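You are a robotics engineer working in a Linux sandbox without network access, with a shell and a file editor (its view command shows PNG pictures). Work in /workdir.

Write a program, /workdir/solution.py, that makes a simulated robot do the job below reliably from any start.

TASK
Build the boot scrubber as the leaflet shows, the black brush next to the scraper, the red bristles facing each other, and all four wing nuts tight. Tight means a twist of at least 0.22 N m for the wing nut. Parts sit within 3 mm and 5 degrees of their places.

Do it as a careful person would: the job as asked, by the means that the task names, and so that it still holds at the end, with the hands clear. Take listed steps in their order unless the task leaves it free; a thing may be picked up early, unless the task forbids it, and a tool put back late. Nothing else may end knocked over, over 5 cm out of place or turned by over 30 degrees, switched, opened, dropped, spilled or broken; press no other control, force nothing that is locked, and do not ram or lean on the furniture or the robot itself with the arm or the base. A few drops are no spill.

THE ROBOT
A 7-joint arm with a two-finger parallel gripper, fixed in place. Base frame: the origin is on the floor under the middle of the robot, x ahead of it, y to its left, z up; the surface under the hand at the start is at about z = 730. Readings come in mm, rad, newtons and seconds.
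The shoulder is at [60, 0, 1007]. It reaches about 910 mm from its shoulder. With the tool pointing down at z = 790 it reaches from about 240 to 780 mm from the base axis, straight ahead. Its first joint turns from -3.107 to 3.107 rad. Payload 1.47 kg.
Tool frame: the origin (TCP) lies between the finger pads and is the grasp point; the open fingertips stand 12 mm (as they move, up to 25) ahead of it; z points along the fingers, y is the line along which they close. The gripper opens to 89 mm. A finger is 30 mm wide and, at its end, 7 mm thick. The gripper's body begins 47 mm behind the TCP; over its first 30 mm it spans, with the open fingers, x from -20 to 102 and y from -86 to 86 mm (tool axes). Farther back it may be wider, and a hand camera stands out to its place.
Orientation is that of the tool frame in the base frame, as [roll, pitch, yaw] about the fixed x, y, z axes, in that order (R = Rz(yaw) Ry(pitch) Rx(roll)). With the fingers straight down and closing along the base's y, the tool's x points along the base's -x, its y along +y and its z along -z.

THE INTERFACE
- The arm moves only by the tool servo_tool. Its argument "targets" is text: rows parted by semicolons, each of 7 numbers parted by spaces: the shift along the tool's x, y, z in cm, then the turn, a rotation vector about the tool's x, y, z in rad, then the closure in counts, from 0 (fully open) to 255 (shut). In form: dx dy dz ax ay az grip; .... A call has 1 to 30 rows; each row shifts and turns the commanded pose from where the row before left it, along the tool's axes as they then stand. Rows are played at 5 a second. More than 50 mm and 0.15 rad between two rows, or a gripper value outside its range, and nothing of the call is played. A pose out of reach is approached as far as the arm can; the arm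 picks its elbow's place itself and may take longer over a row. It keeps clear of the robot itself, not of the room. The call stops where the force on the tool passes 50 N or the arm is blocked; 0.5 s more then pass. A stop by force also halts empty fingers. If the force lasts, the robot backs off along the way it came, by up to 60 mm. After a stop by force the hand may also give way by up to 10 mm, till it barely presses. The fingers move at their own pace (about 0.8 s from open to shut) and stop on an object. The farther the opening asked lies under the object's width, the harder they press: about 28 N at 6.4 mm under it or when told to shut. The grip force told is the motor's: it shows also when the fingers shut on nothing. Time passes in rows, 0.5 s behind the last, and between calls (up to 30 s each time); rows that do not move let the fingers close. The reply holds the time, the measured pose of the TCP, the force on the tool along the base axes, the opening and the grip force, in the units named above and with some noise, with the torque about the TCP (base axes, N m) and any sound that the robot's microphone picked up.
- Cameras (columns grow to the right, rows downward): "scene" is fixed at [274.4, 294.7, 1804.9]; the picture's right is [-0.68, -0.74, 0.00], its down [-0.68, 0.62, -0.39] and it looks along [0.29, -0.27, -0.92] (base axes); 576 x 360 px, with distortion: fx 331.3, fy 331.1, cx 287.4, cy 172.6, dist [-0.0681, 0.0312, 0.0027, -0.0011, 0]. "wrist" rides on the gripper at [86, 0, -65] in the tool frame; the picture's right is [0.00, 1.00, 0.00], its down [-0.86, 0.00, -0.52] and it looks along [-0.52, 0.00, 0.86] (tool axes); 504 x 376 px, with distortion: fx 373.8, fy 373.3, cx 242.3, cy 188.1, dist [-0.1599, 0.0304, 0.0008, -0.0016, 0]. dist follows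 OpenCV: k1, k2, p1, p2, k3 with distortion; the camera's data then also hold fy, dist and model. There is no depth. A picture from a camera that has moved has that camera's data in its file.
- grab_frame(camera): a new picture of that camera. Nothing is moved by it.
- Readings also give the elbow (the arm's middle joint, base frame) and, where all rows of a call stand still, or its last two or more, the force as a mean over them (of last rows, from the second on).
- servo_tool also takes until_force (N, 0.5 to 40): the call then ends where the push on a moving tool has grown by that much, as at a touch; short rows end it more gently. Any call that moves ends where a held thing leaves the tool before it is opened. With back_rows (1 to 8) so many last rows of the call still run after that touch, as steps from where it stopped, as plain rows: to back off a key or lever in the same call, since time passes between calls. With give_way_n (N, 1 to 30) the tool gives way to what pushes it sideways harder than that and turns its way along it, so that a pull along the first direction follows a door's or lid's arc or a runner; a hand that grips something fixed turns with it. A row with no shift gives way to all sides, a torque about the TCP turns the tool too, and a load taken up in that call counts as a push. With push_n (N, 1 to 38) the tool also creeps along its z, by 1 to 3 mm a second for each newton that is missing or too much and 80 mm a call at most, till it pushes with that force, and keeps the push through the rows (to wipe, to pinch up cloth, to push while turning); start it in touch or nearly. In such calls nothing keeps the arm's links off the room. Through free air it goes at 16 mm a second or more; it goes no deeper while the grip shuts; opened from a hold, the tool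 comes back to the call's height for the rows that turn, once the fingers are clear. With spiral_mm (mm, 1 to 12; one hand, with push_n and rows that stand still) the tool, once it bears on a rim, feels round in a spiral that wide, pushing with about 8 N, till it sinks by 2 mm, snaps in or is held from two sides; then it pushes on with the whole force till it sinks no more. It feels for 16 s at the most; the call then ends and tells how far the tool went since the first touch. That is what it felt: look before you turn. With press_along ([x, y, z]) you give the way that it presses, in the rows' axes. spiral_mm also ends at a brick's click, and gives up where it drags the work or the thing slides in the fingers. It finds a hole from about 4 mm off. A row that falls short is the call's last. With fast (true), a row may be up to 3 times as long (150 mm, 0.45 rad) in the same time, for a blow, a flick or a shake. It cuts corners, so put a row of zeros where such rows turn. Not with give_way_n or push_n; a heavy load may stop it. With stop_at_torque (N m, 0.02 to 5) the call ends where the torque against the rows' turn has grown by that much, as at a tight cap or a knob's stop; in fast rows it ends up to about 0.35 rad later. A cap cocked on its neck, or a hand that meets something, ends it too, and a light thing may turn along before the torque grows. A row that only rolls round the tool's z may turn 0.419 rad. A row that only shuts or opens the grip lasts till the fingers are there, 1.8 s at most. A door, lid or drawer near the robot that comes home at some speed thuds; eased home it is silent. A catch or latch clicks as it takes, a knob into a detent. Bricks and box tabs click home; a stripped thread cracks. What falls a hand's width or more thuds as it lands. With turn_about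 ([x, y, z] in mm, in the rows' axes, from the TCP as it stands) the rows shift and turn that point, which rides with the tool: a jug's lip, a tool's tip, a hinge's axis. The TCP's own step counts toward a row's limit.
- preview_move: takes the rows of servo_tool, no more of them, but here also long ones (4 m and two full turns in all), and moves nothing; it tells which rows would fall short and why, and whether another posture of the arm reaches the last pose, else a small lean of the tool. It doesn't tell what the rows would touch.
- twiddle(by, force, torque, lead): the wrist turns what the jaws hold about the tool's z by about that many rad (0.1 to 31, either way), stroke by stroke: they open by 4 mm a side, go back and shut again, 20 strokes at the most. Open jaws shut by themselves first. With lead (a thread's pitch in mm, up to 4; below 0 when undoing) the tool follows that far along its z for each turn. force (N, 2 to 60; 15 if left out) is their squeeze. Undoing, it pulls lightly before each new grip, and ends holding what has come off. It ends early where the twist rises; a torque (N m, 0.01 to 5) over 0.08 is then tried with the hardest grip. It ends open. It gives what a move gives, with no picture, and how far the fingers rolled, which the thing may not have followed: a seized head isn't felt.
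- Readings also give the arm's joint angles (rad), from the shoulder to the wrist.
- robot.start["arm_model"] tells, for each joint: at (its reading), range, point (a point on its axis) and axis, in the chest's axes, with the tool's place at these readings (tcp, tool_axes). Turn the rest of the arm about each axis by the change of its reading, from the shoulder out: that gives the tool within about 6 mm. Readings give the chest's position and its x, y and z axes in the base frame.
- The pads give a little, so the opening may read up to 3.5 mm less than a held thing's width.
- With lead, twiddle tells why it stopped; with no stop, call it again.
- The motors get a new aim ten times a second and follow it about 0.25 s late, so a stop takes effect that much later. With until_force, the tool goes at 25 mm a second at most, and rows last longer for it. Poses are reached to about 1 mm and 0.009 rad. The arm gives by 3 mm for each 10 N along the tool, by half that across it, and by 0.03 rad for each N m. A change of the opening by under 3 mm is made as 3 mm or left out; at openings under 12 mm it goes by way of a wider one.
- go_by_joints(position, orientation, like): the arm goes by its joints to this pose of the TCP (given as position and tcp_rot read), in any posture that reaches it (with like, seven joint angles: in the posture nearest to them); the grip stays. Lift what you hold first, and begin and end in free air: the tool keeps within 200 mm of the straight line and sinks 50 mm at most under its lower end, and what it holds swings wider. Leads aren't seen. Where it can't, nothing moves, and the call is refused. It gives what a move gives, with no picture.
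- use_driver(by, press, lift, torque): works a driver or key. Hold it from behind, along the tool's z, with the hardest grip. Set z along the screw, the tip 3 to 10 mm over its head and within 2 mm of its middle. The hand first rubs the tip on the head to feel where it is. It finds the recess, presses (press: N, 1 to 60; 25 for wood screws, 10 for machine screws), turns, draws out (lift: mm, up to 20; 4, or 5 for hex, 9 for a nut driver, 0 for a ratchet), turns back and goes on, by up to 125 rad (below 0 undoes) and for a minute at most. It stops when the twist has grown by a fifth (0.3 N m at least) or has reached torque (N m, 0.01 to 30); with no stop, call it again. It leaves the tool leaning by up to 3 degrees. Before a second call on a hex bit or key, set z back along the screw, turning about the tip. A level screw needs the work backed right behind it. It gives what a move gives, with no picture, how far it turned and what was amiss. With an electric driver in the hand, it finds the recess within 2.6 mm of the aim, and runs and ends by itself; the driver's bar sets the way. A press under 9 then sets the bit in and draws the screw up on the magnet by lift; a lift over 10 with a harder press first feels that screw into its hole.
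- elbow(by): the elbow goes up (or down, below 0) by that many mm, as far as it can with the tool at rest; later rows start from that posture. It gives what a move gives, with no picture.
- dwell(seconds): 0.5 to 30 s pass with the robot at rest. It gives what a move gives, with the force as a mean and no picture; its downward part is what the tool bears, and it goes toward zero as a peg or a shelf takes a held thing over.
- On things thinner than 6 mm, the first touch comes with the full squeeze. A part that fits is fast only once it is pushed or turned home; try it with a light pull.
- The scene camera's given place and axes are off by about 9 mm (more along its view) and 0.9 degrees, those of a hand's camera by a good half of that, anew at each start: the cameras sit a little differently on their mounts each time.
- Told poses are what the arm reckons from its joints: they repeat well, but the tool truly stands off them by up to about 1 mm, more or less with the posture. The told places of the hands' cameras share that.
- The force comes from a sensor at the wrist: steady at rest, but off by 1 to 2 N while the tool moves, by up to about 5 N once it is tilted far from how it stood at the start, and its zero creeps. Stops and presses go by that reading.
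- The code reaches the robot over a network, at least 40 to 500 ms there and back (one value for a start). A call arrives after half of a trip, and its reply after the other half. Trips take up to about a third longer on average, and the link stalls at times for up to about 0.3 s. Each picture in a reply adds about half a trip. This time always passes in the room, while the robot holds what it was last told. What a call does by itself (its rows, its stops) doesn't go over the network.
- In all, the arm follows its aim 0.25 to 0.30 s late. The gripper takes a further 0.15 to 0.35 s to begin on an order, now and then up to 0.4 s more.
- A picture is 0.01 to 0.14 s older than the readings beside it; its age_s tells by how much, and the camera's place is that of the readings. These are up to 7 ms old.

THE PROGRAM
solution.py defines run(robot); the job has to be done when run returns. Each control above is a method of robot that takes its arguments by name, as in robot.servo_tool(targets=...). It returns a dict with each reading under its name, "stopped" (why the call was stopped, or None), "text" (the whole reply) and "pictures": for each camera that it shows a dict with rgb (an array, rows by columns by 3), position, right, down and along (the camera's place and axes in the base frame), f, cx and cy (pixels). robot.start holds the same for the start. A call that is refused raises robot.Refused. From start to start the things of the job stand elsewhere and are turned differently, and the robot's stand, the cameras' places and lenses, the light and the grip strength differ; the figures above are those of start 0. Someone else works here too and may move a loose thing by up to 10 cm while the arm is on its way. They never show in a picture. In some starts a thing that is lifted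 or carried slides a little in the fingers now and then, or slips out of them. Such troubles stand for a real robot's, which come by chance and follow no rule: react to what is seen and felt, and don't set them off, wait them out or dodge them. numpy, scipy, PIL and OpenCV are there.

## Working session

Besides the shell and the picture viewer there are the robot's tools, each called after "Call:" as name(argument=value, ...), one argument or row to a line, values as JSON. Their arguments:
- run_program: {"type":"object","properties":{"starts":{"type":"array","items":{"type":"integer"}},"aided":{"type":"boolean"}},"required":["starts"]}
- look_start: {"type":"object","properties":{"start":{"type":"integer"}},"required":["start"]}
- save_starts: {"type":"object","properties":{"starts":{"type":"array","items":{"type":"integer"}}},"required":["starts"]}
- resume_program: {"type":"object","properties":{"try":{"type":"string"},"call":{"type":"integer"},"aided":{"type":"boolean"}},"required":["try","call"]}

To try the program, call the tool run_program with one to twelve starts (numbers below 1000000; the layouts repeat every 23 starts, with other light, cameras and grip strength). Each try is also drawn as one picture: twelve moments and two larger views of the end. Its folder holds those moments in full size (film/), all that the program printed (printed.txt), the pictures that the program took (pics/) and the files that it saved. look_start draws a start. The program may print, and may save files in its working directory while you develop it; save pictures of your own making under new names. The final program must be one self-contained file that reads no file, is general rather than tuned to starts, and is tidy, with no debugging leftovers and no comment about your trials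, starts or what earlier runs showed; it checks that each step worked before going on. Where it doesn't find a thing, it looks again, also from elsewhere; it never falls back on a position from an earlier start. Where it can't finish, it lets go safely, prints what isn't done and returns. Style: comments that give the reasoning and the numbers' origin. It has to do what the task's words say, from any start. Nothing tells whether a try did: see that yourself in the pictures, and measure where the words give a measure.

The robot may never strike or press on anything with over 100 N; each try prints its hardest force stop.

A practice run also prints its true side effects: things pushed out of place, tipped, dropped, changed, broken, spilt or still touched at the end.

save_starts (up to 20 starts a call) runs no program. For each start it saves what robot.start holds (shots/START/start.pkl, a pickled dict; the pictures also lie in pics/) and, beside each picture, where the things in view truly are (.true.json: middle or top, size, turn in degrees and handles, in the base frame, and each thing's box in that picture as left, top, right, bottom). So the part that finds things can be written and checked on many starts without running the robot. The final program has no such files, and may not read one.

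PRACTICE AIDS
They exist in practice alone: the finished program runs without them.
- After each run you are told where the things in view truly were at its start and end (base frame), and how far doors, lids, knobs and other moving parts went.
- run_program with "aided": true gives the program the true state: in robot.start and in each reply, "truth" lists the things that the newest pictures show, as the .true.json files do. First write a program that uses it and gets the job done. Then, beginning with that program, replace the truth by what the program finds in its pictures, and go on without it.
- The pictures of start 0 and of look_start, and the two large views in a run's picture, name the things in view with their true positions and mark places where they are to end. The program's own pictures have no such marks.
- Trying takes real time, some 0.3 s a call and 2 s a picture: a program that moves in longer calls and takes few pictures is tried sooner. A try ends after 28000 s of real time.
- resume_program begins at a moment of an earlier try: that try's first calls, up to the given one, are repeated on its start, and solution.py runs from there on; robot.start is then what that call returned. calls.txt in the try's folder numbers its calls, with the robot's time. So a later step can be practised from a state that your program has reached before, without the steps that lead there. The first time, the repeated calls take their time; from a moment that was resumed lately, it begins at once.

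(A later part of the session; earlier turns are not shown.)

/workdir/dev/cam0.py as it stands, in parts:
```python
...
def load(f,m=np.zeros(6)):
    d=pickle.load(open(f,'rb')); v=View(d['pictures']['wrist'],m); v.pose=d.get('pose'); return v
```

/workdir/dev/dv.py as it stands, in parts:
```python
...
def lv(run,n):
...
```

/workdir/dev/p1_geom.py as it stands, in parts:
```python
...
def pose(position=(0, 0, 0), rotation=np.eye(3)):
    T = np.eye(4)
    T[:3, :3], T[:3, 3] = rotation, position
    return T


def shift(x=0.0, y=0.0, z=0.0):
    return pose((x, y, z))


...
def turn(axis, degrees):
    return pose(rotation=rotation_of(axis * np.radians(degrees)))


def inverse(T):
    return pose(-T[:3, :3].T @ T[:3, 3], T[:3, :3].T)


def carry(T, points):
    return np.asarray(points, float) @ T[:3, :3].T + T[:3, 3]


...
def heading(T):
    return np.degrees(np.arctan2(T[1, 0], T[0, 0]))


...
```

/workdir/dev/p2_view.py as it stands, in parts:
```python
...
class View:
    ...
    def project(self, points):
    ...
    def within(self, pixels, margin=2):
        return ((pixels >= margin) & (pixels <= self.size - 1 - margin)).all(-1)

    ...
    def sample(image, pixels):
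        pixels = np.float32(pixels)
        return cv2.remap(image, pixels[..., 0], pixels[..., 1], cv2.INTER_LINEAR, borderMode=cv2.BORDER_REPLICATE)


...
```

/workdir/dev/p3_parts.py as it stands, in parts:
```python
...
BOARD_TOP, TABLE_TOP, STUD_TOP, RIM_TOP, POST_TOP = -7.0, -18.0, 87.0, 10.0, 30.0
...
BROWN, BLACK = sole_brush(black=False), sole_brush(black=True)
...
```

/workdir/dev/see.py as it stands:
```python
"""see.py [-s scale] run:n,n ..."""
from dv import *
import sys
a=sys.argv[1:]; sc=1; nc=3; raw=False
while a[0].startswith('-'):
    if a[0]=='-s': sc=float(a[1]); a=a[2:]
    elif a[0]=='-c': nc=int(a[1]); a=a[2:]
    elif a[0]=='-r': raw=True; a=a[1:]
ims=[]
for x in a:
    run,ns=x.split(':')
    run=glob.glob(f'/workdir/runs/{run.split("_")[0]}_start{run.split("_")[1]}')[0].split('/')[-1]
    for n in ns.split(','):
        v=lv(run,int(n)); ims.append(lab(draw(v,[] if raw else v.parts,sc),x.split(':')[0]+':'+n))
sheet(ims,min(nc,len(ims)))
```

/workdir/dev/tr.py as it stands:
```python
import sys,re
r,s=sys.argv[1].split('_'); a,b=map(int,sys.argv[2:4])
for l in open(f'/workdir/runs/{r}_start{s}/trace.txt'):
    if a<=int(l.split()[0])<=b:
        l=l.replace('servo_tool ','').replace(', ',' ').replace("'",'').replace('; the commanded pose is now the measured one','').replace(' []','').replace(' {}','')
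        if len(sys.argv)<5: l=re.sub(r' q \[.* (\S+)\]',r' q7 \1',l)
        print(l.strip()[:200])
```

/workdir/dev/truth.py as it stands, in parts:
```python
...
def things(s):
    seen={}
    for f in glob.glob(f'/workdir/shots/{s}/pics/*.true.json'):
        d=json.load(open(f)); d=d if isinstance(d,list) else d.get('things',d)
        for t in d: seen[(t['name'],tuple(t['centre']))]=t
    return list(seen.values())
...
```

```bash
cd /workdir/dev; python3 tr.py 013_20 302 311 | cut -c1-230; python3 tr.py 013_20 362 368 | cut -c1-230; python3 tr.py 013_3 290 301 | cut -c1-230; ls ../runs/013_start20 | head -30; sed -n '305,310p' ../runs/013_start20/calls.txt | cut -c1-400
```

```text
302 614.6 12 [617.1 -100.6 857.5] f [0.3 0.0 -0.4] t [0.02 0.02 -0.01] w 13.3 0.0 q7 -1.89
303 617.7 9 {stop_at_torque: 0.1} [616.6 -100.3 857.7] f [0.1 0.1 0.1] t [0.05 0.06 0.02] w 13.7 1.2 q7 1.4
304 622.5 12 [616.8 -100.3 857.2] f [0.3 -0.2 0.2] t [0.05 0.03 -0.02] w 12.5 0.1 q7 -1.9
305 625.6 9 {stop_at_torque: 0.1} [616.8 -100.9 857.2] f [0.5 -0.1 -0.2] t [0.03 0.07 -0.01] w 12.5 0.1 q7 0.55 stopped in row 8: the torque grew by the amount asked; the commanded p
306 627.0 3 [616.9 -100.6 857.4] f [-0.2 -0.7 0.4] t [0.05 -0.04 0.08] w 14.4 3.7 q7 0.65
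307 628.5 3 [616.9 -100.6 857.4] f [0.4 -0.1 0.1] t [0.04 0.06 0.13] w 15.2 4.8 q7 0.71
308 629.9 3 [616.9 -100.6 857.4] f [0.3 -0.2 -0.2] t [0.02 0.04 0.17] w 16.0 5.6 q7 0.77
309 631.9 3 [616.8 -100.4 857.3] f [0.2 0.3 0.0] t [-0.03 0.02 -0.02] w 14.4 0.0 q7 0.82 stopped in row 3: the held thing left the tool; the commanded pose is
310 632.9 1 [615.9 -100.0 884.0] f [0.2 0.0 -0.4] t [0.0 0.02 0.0] w 14.4 0.1 q7 0.83
311 635.0 go_by_joints  [416.4 -246.4 891.6] f [0.9 0.2 -0.3] t [-0.02 0.08 -0.06] w 14.4 0.1 q7 -0.02
362 766.7 9 {stop_at_torque: 0.1} [616.8 83.3 858.6] f [0.4 0.6 -0.5] t [-0.01 0.05 0.02] w 14.1 0.8 q7 1.41
363 771.6 12 [617.2 83.3 858.2] f [0.6 0.3 -0.4] t [-0.05 0.08 -0.01] w 12.9 0.0 q7 -1.88
364 775.0 9 {stop_at_torque: 0.1} [617.0 83.6 858.1] f [0.3 0.1 -0.3] t [-0.01 0.04 -0.01] w 12.9 0.0 q7 1.24 stopped in row 9: the torque grew by the amount asked; the commanded p
365 776.5 3 [617.0 83.2 858.2] f [0.3 0.2 0.1] t [-0.02 0.04 0.08] w 14.8 3.4 q7 1.32
366 777.9 3 [616.9 83.3 858.2] f [0.5 0.2 -0.2] t [-0.06 0.06 0.13] w 15.6 4.7 q7 1.39
367 779.4 3 [616.8 83.4 858.2] f [0.1 0.1 -0.2] t [-0.03 0.02 0.15] w 16.0 5.5 q7 1.44
368 781.5 3 [616.9 83.1 858.2] f [0.3 0.3 -0.2] t [-0.03 0.04 -0.01] w 14.1 1.5 q7 1.51 stopped in row 3: the held thing left the tool; the commanded pose is
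290 541.8 9 {stop_at_torque: 0.1} [616.5 -200.5 858.0] f [0.4 -0.6 0.7] t [0.08 0.02 0.02] w 13.2 1.0 q7 1.36
291 546.2 12 [616.7 -200.7 857.0] f [0.4 -0.2 0.5] t [0.03 0.06 0.0] w 13.2 0.0 q7 -1.88
292 548.9 9 {stop_at_torque: 0.1} [616.4 -200.5 857.1] f [0.2 0.1 0.6] t [-0.01 0.02 0.11] w 9.9 4.5 q7 0.35 stopped in row 7: the torque grew by the amount asked; the commanded p
293 550.2 3 [616.5 -200.6 857.1] f [0.2 -0.2 0.5] t [0.04 0.06 0.17] w 10.8 6.3 q7 0.44
294 551.4 3 [616.5 -200.6 857.1] f [0.4 -0.5 0.6] t [0.05 0.07 0.19] w 11.2 7.2 q7 0.5
295 552.7 3 [616.5 -200.6 857.1] f [0.6 -0.6 0.4] t [0.03 0.07 0.21] w 11.6 7.4 q7 0.54
296 554.0 3 [616.5 -200.6 857.2] f [0.5 -0.3 0.6] t [0.01 0.11 0.23] w 12.0 8.5 q7 0.57
297 555.3 3 [616.5 -200.6 857.2] f [0.2 -0.4 0.7] t [0.07 0.06 0.26] w 12.5 9.2 q7 0.61
298 556.5 3 [616.5 -200.6 857.2] f [0.1 -0.4 0.7] t [0.07 0.07 0.28] w 12.5 9.3 q7 0.64
299 557.8 3 [616.5 -200.6 857.2] f [0.1 -0.3 0.6] t [0.05 0.08 0.29] w 12.7 10.3 q7 0.66
300 559.1 3 [616.5 -200.6 857.2] f [0.1 -0.5 0.5] t [0.02 0.01 0.31] w 12.7 10.2 q7 0.68
301 559.8 3 [616.6 -200.5 857.3] f [0.2 -0.2 0.2] t [0.03 0.03 0.0] w 15.3 1.3 q7 0.71 stopped in row 2: the held thing left the tool; the commanded pose is
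calibration.pkl
calls.txt
film
film.png
log.txt
n008.pkl
n009.pkl
n010.pkl
n011.pkl
n012.pkl
n013.pkl
n014.pkl
n015.pkl
n016.pkl
n017.pkl
n018.pkl
n019.pkl
n020.pkl
n021.pkl
n022.pkl
n023.pkl
n025.pkl
n026.pkl
n027.pkl
n029.pkl
n030.pkl
n031.pkl
n033.pkl
n034.pkl
n035.pkl
305 625.6 s servo_tool
306 627.0 s servo_tool
307 628.5 s servo_tool
308 629.9 s servo_tool
309 631.9 s servo_tool
310 632.9 s servo_tool
```

```bash
cd /workdir; cat > solution.py <<'E'
import numpy as np
def run(robot):
    def call(rows, **k):
        r = robot.servo_tool(targets='; '.join(' '.join('%.4f' % v for v in row[:6]) + ' %d' % row[6] for row in rows), **k)
        snd = [l for l in r['text'].split('\n') if 'sound' in l.lower() or 'crack' in l or 'heard' in l]
        print(r['clock'], 'z', r['position'][2], 'q7 %.2f' % r['joint angles'][6], 'w', r['grip_width'], r['gripper_force'], 'f', r['wrist_force'], 't', r['wrist_torque'], (r['stopped'] or '')[:50], snd)
        return r
    r = call([(0, 0, 0, 0, 0, 0.39, 218)] * 9, stop_at_torque=0.1)
    call([(0, 0, -0.3, 0, 0, -0.25, 218), (0, 0, 0, 0, 0, 0, 255)] + [(0, 0, 0, 0, 0, 0, 255)] * 2)
    for k in range(22):
        r = call([(0, 0, 0, 0, 0, 0.05, 255)] + [(0, 0, 0, 0, 0, 0, 255)] * 2)
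        if r['grip_width'] > 13: break
    print(r['text'])
    call([(0, 0, 0, 0, 0, -0.3, 255), (0, 0, 0, 0, 0, 0, 120)])
E
```

```text
(no output)
```

Call:
resume_program(
  try="013_start20",
  call=304,
)

```text
start 20: the program crashed; ended at 626 s after 2 calls; force stops 0; side effects: none; picture: runs/014_start20/film.png
truly, at the start (base frame, mm): black sole brush middle [778.0, -309.0, 760.0], turned -90.0 degrees; brown sole brush middle [706.0, -309.0, 760.0], turned -90.0 degrees; brown sole brush middle [634.0, -309.0, 760.0], turned -90.0 degrees; mud scraper middle [573.0, -309.0, 766.0], turned -90.0 degrees; side brush middle [698.0, 338.0, 758.0], turned -90.0 degrees; clamp strip middle [698.0, 163.0, 751.0], turned -90.0 degrees; side brush middle [698.0, 246.0, 758.0], turned -90.0 degrees; clamp strip middle [698.0, -181.0, 751.0], turned -90.0 degrees; spacer tube middle [548.0, 407.0, 739.0], turned 1.0 degrees; spacer tube middle [533.0, 290.0, 759.0], turned -90.0 degrees; spacer tube middle [568.0, 249.0, 759.0], turned 27.0 degrees; spacer tube middle [519.0, 119.0, 759.0], turned 37.0 degrees; wing nut middle [547.0, -184.0, 749.0], turned 18.0 degrees; wing nut middle [518.0, -232.0, 751.0], turned -90.0 degrees; wing nut middle [436.0, -255.0, 738.0], turned -137.0 degrees; wing nut middle [506.0, -366.0, 749.0], turned -21.0 degrees
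truly, at the end (base frame, mm): black sole brush middle [623.0, -8.0, 767.0], turned -90.0 degrees; brown sole brush middle [747.0, -8.0, 767.0], turned -90.0 degrees; brown sole brush middle [685.0, -9.0, 767.0], turned -90.0 degrees; mud scraper middle [575.0, -9.0, 773.0], turned -90.0 degrees; side brush middle [686.0, 70.0, 801.0], turned -90.0 degrees; clamp strip middle [686.0, 84.0, 820.0], turned -90.0 degrees; side brush middle [685.0, -87.0, 801.0], turned 90.0 degrees; clamp strip middle [686.0, -101.0, 819.0], turned -90.0 degrees; spacer tube middle [753.0, -100.0, 766.0], turned -72.0 degrees; spacer tube middle [617.0, -100.0, 766.0], turned -17.0 degrees; spacer tube middle [617.0, 84.0, 766.0], turned 33.0 degrees; wing nut middle [550.0, -183.0, 749.0], turned 18.0 degrees; wing nut middle [617.0, -101.0, 831.0], turned -29.0 degrees; wing nut middle [436.0, -255.0, 738.0], turned -137.0 degrees; wing nut middle [508.0, -367.0, 749.0], turned -21.0 degrees; scrubber base middle [673.0, -9.0, 788.0], turned -90.0 degrees
625.6 z 857.1 q7 0.55 w 12.5 0.0 f [0.3, 0.1, -0.1] t [0.0, 0.04, -0.01] stopped in row 8: the torque grew by the amount as []
Traceback (most recent call last):
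  File "solution.py", line 9, in run
    call([(0, 0, -0.3, 0, 0, -0.25, 218), (0, 0, 0, 0, 0, 0, 255)] + [(0, 0, 0, 0, 0, 0, 255)] * 2)
    ~~~~^^^^^^^^^^^^^^^^^^^^^^^^^^^^^^^^^^^^^^^^^^^^^^^^^^^^^^^^^^^^^^^^^^^^^^^^^^^^^^^^^^^^^^^^^^^
  File "solution.py", line 4, in call
    r = robot.servo_tool(targets='; '.join(' '.join('%.4f' % v for v in row[:6]) + ' %d' % row[6] for row in rows), **k)
Refused: row 1 steps farther than a row can; nothing moved
```

```bash
cd /workdir; sed -i 's/call(\[(0, 0, -0.3, 0, 0, -0.25, 218), /call([(0, 0, -0.3, 0, 0, 0, 218), (0, 0, 0, 0, 0, -0.25, 218), /' solution.py
```

```text
(no output)
```

Call:
resume_program(
  try="013_start20",
  call=304,
)

```text
start 20: the program ran to its end; ended at 658 s after 22 calls; force stops 0; side effects: none; picture: runs/015_start20/film.png
truly, at the start (base frame, mm): black sole brush middle [778.0, -309.0, 760.0], turned -90.0 degrees; brown sole brush middle [706.0, -309.0, 760.0], turned -90.0 degrees; brown sole brush middle [634.0, -309.0, 760.0], turned -90.0 degrees; mud scraper middle [573.0, -309.0, 766.0], turned -90.0 degrees; side brush middle [698.0, 338.0, 758.0], turned -90.0 degrees; clamp strip middle [698.0, 163.0, 751.0], turned -90.0 degrees; side brush middle [698.0, 246.0, 758.0], turned -90.0 degrees; clamp strip middle [698.0, -181.0, 751.0], turned -90.0 degrees; spacer tube middle [548.0, 407.0, 739.0], turned 1.0 degrees; spacer tube middle [533.0, 290.0, 759.0], turned -90.0 degrees; spacer tube middle [568.0, 249.0, 759.0], turned 27.0 degrees; spacer tube middle [519.0, 119.0, 759.0], turned 37.0 degrees; wing nut middle [547.0, -184.0, 749.0], turned 18.0 degrees; wing nut middle [518.0, -232.0, 751.0], turned -90.0 degrees; wing nut middle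 [436.0, -255.0, 738.0], turned -137.0 degrees; wing nut middle [506.0, -366.0, 749.0], turned -21.0 degrees
truly, at the end (base frame, mm): black sole brush middle [623.0, -8.0, 767.0], turned -90.0 degrees; brown sole brush middle [747.0, -8.0, 767.0], turned -90.0 degrees; brown sole brush middle [685.0, -9.0, 767.0], turned -90.0 degrees; mud scraper middle [575.0, -9.0, 773.0], turned -90.0 degrees; side brush middle [686.0, 70.0, 801.0], turned -90.0 degrees; clamp strip middle [686.0, 84.0, 820.0], turned -90.0 degrees; side brush middle [685.0, -87.0, 801.0], turned 90.0 degrees; clamp strip middle [686.0, -101.0, 819.0], turned -90.0 degrees; spacer tube middle [753.0, -100.0, 766.0], turned -72.0 degrees; spacer tube middle [753.0, 83.0, 766.0], turned -99.0 degrees; spacer tube middle [617.0, -100.0, 766.0], turned -17.0 degrees; spacer tube middle [617.0, 84.0, 766.0], turned 33.0 degrees; wing nut middle [550.0, -183.0, 749.0], turned 18.0 degrees; wing nut middle [617.0, -101.0, 831.0], turned -65.0 degrees; wing nut middle [436.0, -255.0, 738.0], turned -137.0 degrees; wing nut middle [508.0, -367.0, 749.0], turned -21.0 degrees
625.6 z 857.1 q7 0.55 w 12.5 0.0 f [0.3, 0.1, -0.1] t [0.0, 0.04, -0.01] stopped in row 8: the torque grew by the amount as []
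628.2 z 860.3 q7 0.31 w 3.4 18.2 f [0.6, -0.5, 0.1] t [-0.01, 0.0, 0.04]  []
629.6 z 860.3 q7 0.35 w 3.4 17.5 f [-0.1, -0.2, 0.2] t [0.04, 0.05, 0.12]  []
631.1 z 860.3 q7 0.40 w 3.4 17.4 f [-1.8, -0.1, 1.3] t [0.0, 0.01, 0.19]  []
632.5 z 860.3 q7 0.45 w 3.4 17.7 f [1.1, -0.6, 0.1] t [0.09, 0.15, 0.18]  []
634.0 z 860.3 q7 0.49 w 3.4 18.2 f [1.7, -0.6, -0.2] t [0.13, 0.12, 0.2]  []
635.5 z 860.3 q7 0.54 w 4.2 18.1 f [1.5, -0.2, 0.0] t [-0.08, -0.06, 0.23]  []
636.9 z 860.3 q7 0.59 w 4.2 17.5 f [1.9, -0.9, -0.2] t [-0.06, -0.02, 0.26]  []
638.4 z 860.3 q7 0.63 w 4.2 17.5 f [-0.3, -0.2, 0.3] t [-0.11, -0.05, 0.36]  []
639.9 z 860.3 q7 0.68 w 4.2 18.3 f [0.5, -0.5, 0.1] t [0.12, 0.15, 0.46]  []
641.3 z 860.3 q7 0.72 w 4.9 17.9 f [0.5, -0.3, -0.2] t [0.07, 0.07, 0.47]  []
642.7 z 860.4 q7 0.77 w 5.3 18.2 f [-0.2, -0.3, 0.5] t [0.1, 0.13, 0.5]  []
644.1 z 860.4 q7 0.82 w 6.1 18.9 f [1.2, -1.1, -0.1] t [0.03, 0.04, 0.53]  []
645.6 z 860.4 q7 0.85 w 6.5 19.3 f [-0.6, -0.2, 0.9] t [0.04, 0.09, 0.56]  []
647.0 z 860.5 q7 0.90 w 7.2 19.7 f [0.5, -0.2, 0.1] t [0.07, 0.09, 0.58]  []
648.4 z 860.5 q7 0.95 w 8.4 19.9 f [-0.7, 0.0, 0.6] t [0.04, 0.08, 0.6]  []
649.8 z 860.6 q7 1.00 w 9.1 19.7 f [1.5, -1.2, -0.3] t [-0.01, 0.01, 0.57]  []
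651.2 z 860.6 q7 1.05 w 10.3 19.7 f [0.0, 0.3, 0.3] t [-0.09, 0.03, 0.58]  []
652.7 z 860.7 q7 1.09 w 11.0 19.6 f [-0.1, -0.3, 0.4] t [0.17, 0.15, 0.62]  []
654.1 z 860.7 q7 1.14 w 12.5 20.3 f [0.0, -0.5, 2.0] t [0.06, 0.11, 0.62]  []
655.5 z 860.7 q7 1.19 w 13.7 20.5 f [0.2, -0.6, 2.4] t [0.07, 0.1, 0.61]  []
clock: 655.5
position: [616.4, -100.0, 860.7]
tcp_rot: [-3.14, -0.002, -1.442]
wrist_force: [0.2, -0.6, 2.4]
mean force: [-0.34, -0.53, 2.47]
wrist_torque: [0.07, 0.1, 0.61]
grip_width: 13.7
gripper_force: 20.5
joint angles: [0.024, 0.438, -0.23, 1.789, 0.12, 0.927, 1.185]
elbow: [231.0, -8.0, 1250.9]
joints allow a turn about the tool's z of: [2.269, -4.887]
chest position: [-0.0, 0.3, 1007.1]
chest axes: [[1.0, 0.0, 0.0001], [0.0, 1.0, 0.0], [-0.0001, 0.0, 1.0]]
657.4 z 860.2 q7 0.92 w 47.1 0.1 f [0.3, 0.0, 0.0] t [0.02, 0.04, -0.01]  []
```

```bash
cd /workdir/dev; cat > t_.py <<'E'
import json,glob,numpy as np
for s in range(23):
    T={}
    for f in glob.glob(f'../shots/{s}/pics/*.true.json'):
        d=json.load(open(f)); d=d if isinstance(d,list) else d.get('things',d)
        for t in d: T[(t['name'],tuple(np.round(t.get('centre',t.get('middle')))))]=t
    y0=[k[1][1] for k in T if 'base' in k[0]][0]
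    out=[]
    for (n,c),t in T.items():
        x,y=c[0],c[1]-y0
        nominal={'black':[(778,-300)],'brown':[(706,-300),(634,-300)],'mud s':[(573,-300)],'side ':[(698,347),(698,255)],'clamp':[(698,172),(698,-172)]}.get(n[:5])
        if nominal and min(np.hypot(x-a,y-b) for a,b in nominal)>3: out.append(f"{n[:6]} {c[0]:.0f},{c[1]:.0f},{c[2]:.0f} (rel y {y:.0f}) yaw {t['yaw']} tilt {t.get('tilt')}")
    print(s,'y0',y0,out)
E
python3 t_.py; python3 see.py -s 1 -c 3 013_1:42,44 013_20:45 013_8:15,16,9
```

```text
Traceback (most recent call last):
  File "/workdir/dev/t_.py", line 7, in <module>
    y0=[k[1][1] for k in T if 'base' in k[0]][0]
       ~~~~~~~~~~~~~~~~~~~~~~~~~~~~~~~~~~~~~~^^^
IndexError: list index out of range
```

```bash
cd /workdir/dev; cat truth.py | head -30; ls ../shots/0 ../shots/0/pics
```

```text
import json,glob,numpy as np
def things(s):
    seen={}
    for f in glob.glob(f'/workdir/shots/{s}/pics/*.true.json'):
        d=json.load(open(f)); d=d if isinstance(d,list) else d.get('things',d)
        for t in d: seen[(t['name'],tuple(t['centre']))]=t
    return list(seen.values())
if __name__=='__main__':
  for s in range(23):
    T=things(s); b=[t for t in T if 'black' in t['name']][0]; x,y,_=b['centre']; az=np.degrees(np.arctan2(y,x-60))
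    print(s,'black r %.0f yaw %s rel-radial %.0f'%(np.hypot(x-60,y),b['yaw'],(b['yaw']-az+90)%180-90),'| side',[(round(np.hypot(t['centre'][0]-60,t['centre'][1])),t['yaw']) for t in T if 'side' in t['name']],'| brown',[(round(np.hypot(t['centre'][0]-60,t['centre'][1])),t['yaw']) for t in T if 'brown' in t['name']],'| tubes lying',sum(t['tilt']>45 for t in T if 'tube' in t['name']),'| nut tilt',[t['tilt'] for t in T if 'nut' in t['name']])
../shots/0:
pics
start.pkl

../shots/0/pics:
000_scene.json
000_scene.png
000_scene.true.json
000_wrist.json
000_wrist.png
000_wrist.true.json
```

View /workdir/pics/t.png

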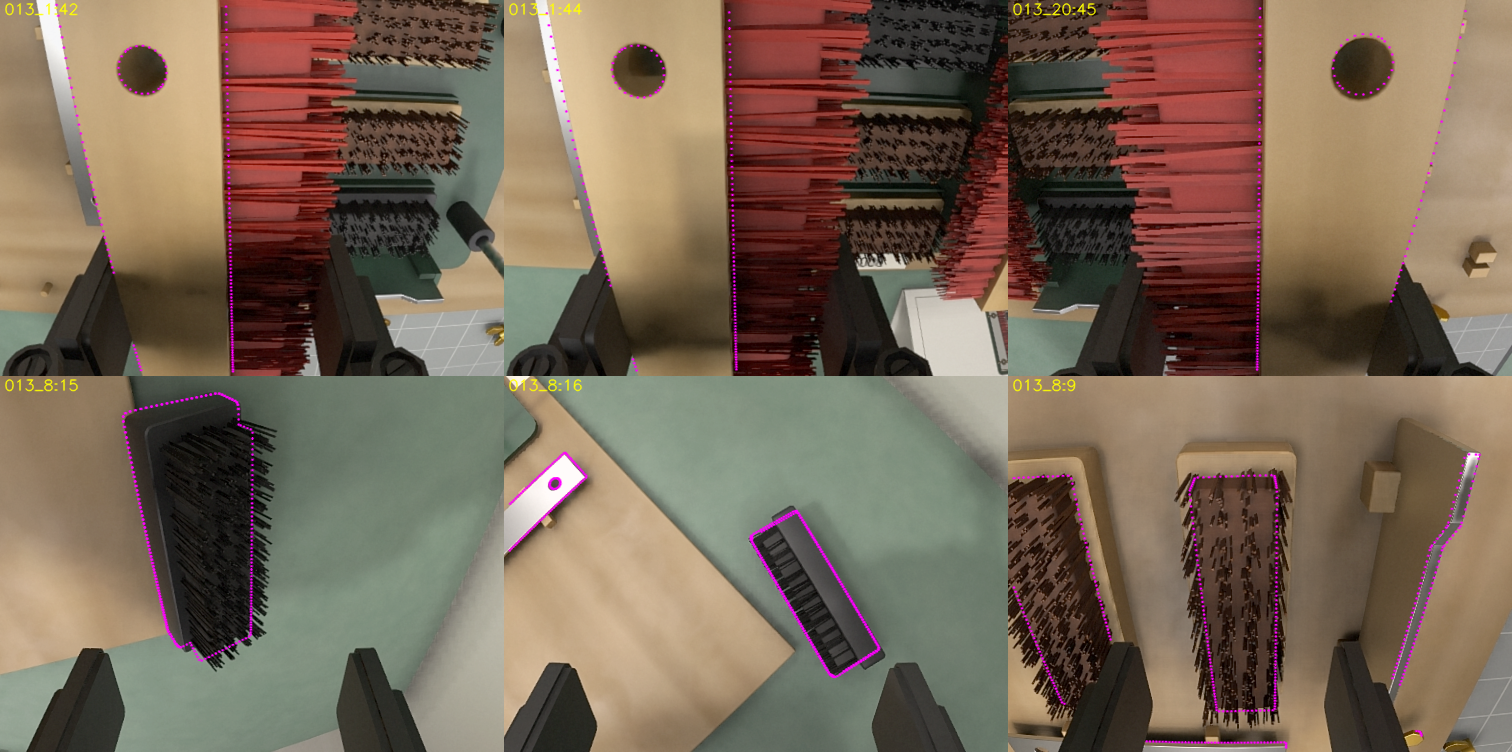

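```bash
cd /workdir/dev; cat > t_.py <<'E'
from truth import *
print([t for t in things(0) if 'board' in t['name'] or 'base' in t['name']])
for s in range(23):
    T=things(s)
    y0=[t['centre'][1] for t in T if 'board' in t['name']]
    y0=y0[0]+1 if y0 else [t['centre'][1] for t in T if 'scraper' in t['name']][0]+300
    out=[]
    for t in T:
        n,c=t['name'],t['centre']
        x,y=c[0],c[1]-y0
        nominal={'black':[(778,-300)],'brown':[(706,-300),(634,-300)],'mud s':[(573,-300)],'side ':[(698,347),(698,255)],'clamp':[(698,172),(698,-172)]}.get(n[:5])
        if nominal and min(np.hypot(x-a,y-b) for a,b in nominal)>3: out.append(f"{n[:6]} {c[0]:.0f},{c[1]:.0f},{c[2]:.0f} (rel {y:.0f}) yaw {t['yaw']+90} t{t.get('tilt')}")
    print(s,'y0',y0,out)
K=None
import pickle; print(pickle.load(open('../shots/0/start.pkl','rb'))['arm_model']['range'])
E
python3 t_.py
```

```text
[]
0 y0 -9.0 ['black  802,-286,760 (rel -277) yaw 122.0 t0']
1 y0 -59.0 ['side b 726,206,758 (rel 265) yaw 0.0 t0']
2 y0 41.0 []
3 y0 -109.0 []
4 y0 -109.0 ['brown  717,-386,760 (rel -277) yaw 186.0 t0']
5 y0 -59.0 ['black  789,-338,760 (rel -279) yaw -28.0 t0']
6 y0 -59.0 ['black  779,-393,760 (rel -334) yaw 3.0 t0']
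7 y0 41.0 ['black  820,-226,759 (rel -267) yaw 224.0 t11']
8 y0 141.0 ['black  831,-184,755 (rel -325) yaw -3.0 t24', 'side b 659,398,758 (rel 257) yaw -11.0 t0']
9 y0 -9.0 ['black  799,-347,760 (rel -338) yaw 143.0 t0']
10 y0 -59.0 ['black  790,-349,760 (rel -290) yaw 154.0 t0', 'side b 718,304,758 (rel 363) yaw 180.0 t0']
11 y0 -9.0 []
12 y0 -59.0 ['black  812,-343,760 (rel -284) yaw 1.0 t0', 'side b 707,313,758 (rel 372) yaw -7.0 t0']
13 y0 -59.0 ['black  764,-349,760 (rel -290) yaw 5.0 t0']
14 y0 41.0 []
15 y0 -59.0 ['black  801,-343,760 (rel -284) yaw 88.0 t0', 'side b 719,300,758 (rel 359) yaw 158.0 t0']
16 y0 -59.0 ['black  784,-338,760 (rel -279) yaw 208.0 t0']
17 y0 -59.0 ['black  786,-341,760 (rel -282) yaw 30.0 t0', 'side b 656,293,758 (rel 352) yaw 6.0 t0']
18 y0 -59.0 ['brown  626,-328,760 (rel -269) yaw 188.0 t0', 'side b 708,307,758 (rel 366) yaw 198.0 t0']
19 y0 -59.0 []
20 y0 -9.0 []
21 y0 -9.0 []
22 y0 -59.0 ['black  787,-329,760 (rel -270) yaw 183.0 t0']
[[-3.05433, 3.05433], [-2.02458, 2.05949], [-3.05433, 3.05433], [-0.05236, 3.15905], [-3.05433, 3.05433], [-1.65806, 3.10669], [-3.05433, 3.05433]]
```

```bash
cd /workdir/dev; sed -n '20,80p' dv.py; cat see.py; grep -h -o '"name": "boot scrubber job board"[^}]*' ../shots/*/pics/*.true.json | head -3; python3 - <<'E'
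import pickle,glob
for f in sorted(glob.glob('/workdir/runs/013_start1/v*.pkl'))[:6]:
    for t in pickle.load(open(f,'rb'))['truth']:
        if 'board' in t['name'] or 'base' in t['name']: print(t)
E
```

```text
                    sol=[Solid(c,spacing) for c in cs]; ids,P,N=outline(v,sol,T,bl)
                    if len(P)==0: continue
                    E,st=find_edges(v,mat,v.project(carry(T,P)),N,reach); k=st>(.12 if mat in('light','shade') else .35)
                    if k.sum()<3: continue
                    ids=ids[k]; n0=np.cumsum([0]+[len(q.corners) for q in sol])
                    C.append((i,v,gi,np.array([n0[a]+sol[a].ends[0][b] for a,b in ids]),np.array([n0[a]+sol[a].ends[1][b] for a,b in ids]),np.array([sol[a].ends[2][b] for a,b in ids]),N[k],E[k]))
        nf=len(free) if reach<=5 else 0; z0=np.r_[[D[k] for k in free[:nf]],np.zeros(6*len(items))]
        def res(z):
            S=[np.vstack(cs) for m,cs in shape(dict(D,**dict(zip(free,z[:nf]))))]; Ts=[nudged(it[0],z[nf+6*i:nf+6*i+6]*[1,1,1,.03,.03,.03]) for i,it in enumerate(items)]
            return np.concatenate([((v.project(carry(Ts[i],S[g][a]+f*(S[g][b]-S[g][a])))-E)*N).sum(1) for i,v,g,a,b,f,N,E in C]+[(z[:nf]-z0[:nf])*.3,z[nf:]*np.tile(prior,len(items))])
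        r=least_squares(res,z0,loss='cauchy',f_scale=reach/5,max_nfev=15); z=r.x; D.update(zip(free,z[:nf]))
        for i,it in enumerate(items): it[0]=nudged(it[0],z[nf+6*i:nf+6*i+6]*[1,1,1,.03,.03,.03])
    print({k:round(float(v),2) for k,v in D.items()},'med',np.median(abs(r.fun)))
    for T,V in items: print('  ',T[:3,3],'x',T[:3,0],'z',T[:3,2])
def crop(v,T,groups,size=300,r=None,gam=.7):
    pts=np.vstack([v.project(carry(T,s.corners)) for g in groups for s in g]); lo,hi=pts.min(0).clip(0,v.size),pts.max(0).clip(0,v.size); c=(lo+hi)/2; r=r or (hi-lo).max()/2+8; sc=size/2/r
    M=np.array([[sc,0,-sc*(c[0]-r)],[0,sc,-sc*(c[1]-r)]]); im=cv2.warpAffine(v.rgb,M,(size,size),flags=cv2.INTER_CUBIC); im=(255*(im.clip(0,255)/255.)**gam).astype(np.uint8)
    for g in groups:
        _,P,_=outline(v,g,T)
        if len(P):
            for u in v.project(carry(T,P))*sc+M[:,2]: cv2.circle(im,tuple(map(int,u*16)),14,(255,0,255),-1,cv2.LINE_AA,4)
    return im
def sheet(ims,nc=6):
    ims=list(ims)
    while len(ims)%nc: ims.append(ims[0]*0)
    cv2.imwrite('/workdir/pics/t.png',np.vstack([np.hstack(ims[i:i+nc]) for i in range(0,len(ims),nc)])[:,:,::-1])
def show(items,shape,D,size=300):
    G=[[Solid(c,1.5) for c in cs] for m,cs in shape(D)]
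    return [crop(v,T,G,size) for T,V in items for v in V]
def B3(xs,ys,zs): return np.array(list(itertools.product(xs,ys,zs)),float)
def CY(r,zs,x=0,y=0): return np.array([p for z in zs for p in ring(r,z,x,y)])
def ortho(v,T,xs,ys,z,s=10,grid=5,gam=.6,norm=True):
    """top view in frame T at height z; x to the right, y up"""
    gx=np.arange(xs[0],xs[1],1/s); gy=np.arange(ys[1],ys[0],-1/s); P=np.stack([*np.meshgrid(gx,gy),np.full((len(gy),len(gx)),float(z))],-1)
    u=np.float32(v.project(carry(T,P))); im=cv2.remap(v.rgb,u[...,0],u[...,1],cv2.INTER_CUBIC).clip(0,255)
    if norm: im=im*255/max(60,np.percentile(im,99))
    im=np.ascontiguousarray((255*(im.clip(0,255)/255)**gam).astype(np.uint8))
    for x in np.arange(np.ceil(xs[0]/grid)*grid,xs[1],grid):
        for y in np.arange(np.ceil(ys[0]/grid)*grid,ys[1],grid): cv2.circle(im,(int((x-xs[0])*s),int((ys[1]-y)*s)),1,(255,255,0),-1)
        if x%(2*grid)==0: cv2.putText(im,'%d'%x,(int((x-xs[0])*s)-8,10),0,.35,(255,0,0),1)
    for y in np.arange(np.ceil(ys[0]/grid/2)*grid*2,ys[1],grid*2): cv2.putText(im,'%d'%y,(0,int((ys[1]-y)*s)+3),0,.35,(255,0,0),1)
    return im
def draw(v,parts,sc=1,gam=.75,blk=True):
    im=cv2.resize((255*(v.rgb.clip(0,255)/255)**gam).astype(np.uint8),None,fx=sc,fy=sc,interpolation=cv2.INTER_CUBIC)
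    for p in parts:
        for f in (p.kind.features_in_hand if getattr(p,'held',0) else p.kind.features):
            P,_=outline(v,f,p.T,finger_bodies(v.tool,v.opening) if blk else ())
            if len(P):
                for u in (v.project(carry(p.T,P))+.5)*sc-.5: cv2.circle(im,tuple(map(int,u*16)),10,(255,0,255),-1,cv2.LINE_AA,4)
    return im
def desc(p):
    t=np.degrees(np.arccos(np.clip(p.T[2,2],-1,1)))
    return f"{p.kind.name} {p.middle.round(1)} yaw {heading(p.T):.0f} tilt {t:.0f} xz {np.degrees(np.arcsin(p.T[2,0])):.0f} v {getattr(p,'value',0):.2f}"
KN={k.name:k for k in KINDS}
def lv(run,n):
    f=f'/workdir/runs/{run}'; d=pickle.load(open(f'{f}/v{n:03d}.pkl','rb'))
    try: m,bal,B=pickle.load(open(f'{f}/calibration.pkl','rb'))
    except Exception: m,bal,B=d['mount'],d['balance'],None
    v=View(d['picture'],d['opening'],m,bal); v.truth=d['truth']; v.B=B; v.n=n; v.parts=[]
    try:
        for name,T,held in pickle.load(open(f'{f}/n{n:03d}.pkl','rb')):
"""see.py [-s scale] run:n,n ..."""
from dv import *
import sys
a=sys.argv[1:]; sc=1; nc=3; raw=False
while a[0].startswith('-'):
    if a[0]=='-s': sc=float(a[1]); a=a[2:]
    elif a[0]=='-c': nc=int(a[1]); a=a[2:]
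    elif a[0]=='-r': raw=True; a=a[1:]
ims=[]
for x in a:
    run,ns=x.split(':')
    run=glob.glob(f'/workdir/runs/{run.split("_")[0]}_start{run.split("_")[1]}')[0].split('/')[-1]
    for n in ns.split(','):
        v=lv(run,int(n)); ims.append(lab(draw(v,[] if raw else v.parts,sc),x.split(':')[0]+':'+n))
sheet(ims,min(nc,len(ims)))
```

```bash
cd /workdir/dev; cat > t_.py <<'E'
from dv import *
res={k:[] for k in ('far','near','left','right')}
for run in ('013_start1','013_start3','013_start8','013_start20'):
  for n in range(1,16):
    try: v=lv(run,n)
    except Exception: continue
    for name,fix,vals,out in (('far',0,np.arange(120,165,.25),1),('near',0,np.arange(-200,-160,.25),-1),('left',1,np.arange(370,420,.25),1),('right',1,np.arange(-420,-370,.25),-1)):
        es=[]
        for o in (np.arange(-380,380,10) if fix==0 else np.arange(-170,130,10)):
            P=np.zeros((len(vals),3)); P[:,fix]=vals; P[:,1-fix]=o; P[:,2]=BOARD_TOP
            u=v.project(carry(v.B,P))
            if not v.within(u).all() or (carry(inverse(v.camera),carry(v.B,P))[:,2]<50).any(): continue
            s=v.sample(v.score['wood'],u[None])[0][::out]
            if s[:20].mean()>.85 and s[-20:].mean()<.15: es.append(vals[::out][int(s.sum())])
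        eye=carry(inverse(v.B),v.eye)
        if len(es)>4: res[name].append((round(float(np.median(es)),1),int(eye[fix])))
for k,r in res.items(): print(k,sorted(r,key=lambda a:a[1]))
v=lv('013_start8',15); T=pose([831,-184,755])@turn(Z,-3)@turn(Y,24)@turn(Z,90)@shift(z=-19); print(carry(inverse(v.B)@T,BLACK.corners), v.B[:3,3],heading(v.B))
E
python3 t_.py
```

```text
far [(139.5, -47), (139.5, -35), (139.5, -32), (139.8, -28), (139.5, -27), (140.0, -25), (139.5, -14), (139.2, -10), (139.6, -6), (139.8, 2), (139.8, 4), (139.8, 5), (139.8, 11), (139.0, 16), (139.2, 33), (140.0, 50), (139.5, 50), (139.2, 50), (139.5, 51), (139.8, 52), (140.5, 52), (139.5, 53), (138.8, 61), (139.0, 61), (139.2, 82), (139.8, 86), (139.8, 87), (140.2, 96), (132.2, 139)]
near [(-181.2, -243), (-181.2, -214), (-180.5, -178), (-180.0, -170), (-182.0, -169), (-181.0, -168), (-180.2, -167), (-180.0, -167), (-181.8, -167), (-180.2, -166), (-181.0, -165), (-180.6, -47), (-180.5, -44), (-181.0, -44), (-181.0, -43), (-181.2, -42), (-180.2, -40), (-180.2, -35), (-180.8, -33), (-180.0, -32), (-180.0, -28), (-181.8, -27), (-179.5, -25), (-180.5, -14), (-180.2, -10), (-180.5, -6), (-180.2, 4), (-179.5, 5), (-180.2, 11), (-181.5, 16), (-180.0, 16), (-180.5, 86), (-180.8, 87), (-180.8, 93), (-180.8, 96)]
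left [(389.2, 278), (389.5, 278), (390.8, 280), (390.5, 281), (390.2, 281), (389.0, 281), (389.2, 281), (388.8, 282)]
right [(-389.2, -302), (-389.0, -283), (-390.2, -282), (-389.5, -282), (-389.0, -281), (-390.0, -281), (-389.2, -281), (-389.2, -280), (-389.8, -279), (-389.0, -244), (-389.2, -221), (-390.0, -146)]
[[ 164.37 -386.82  -19.42]
 [ 179.85 -387.68   15.27]
 [ 127.91 -384.82   -3.1 ]
 [ 143.39 -385.67   31.59]
 [ 170.96 -267.    -19.41]
 [ 186.45 -267.86   15.28]
 [ 134.5  -265.     -3.09]
 [ 149.99 -265.85   31.6 ]] [672.97 141.92 748.63] 0.15053252164994604
```

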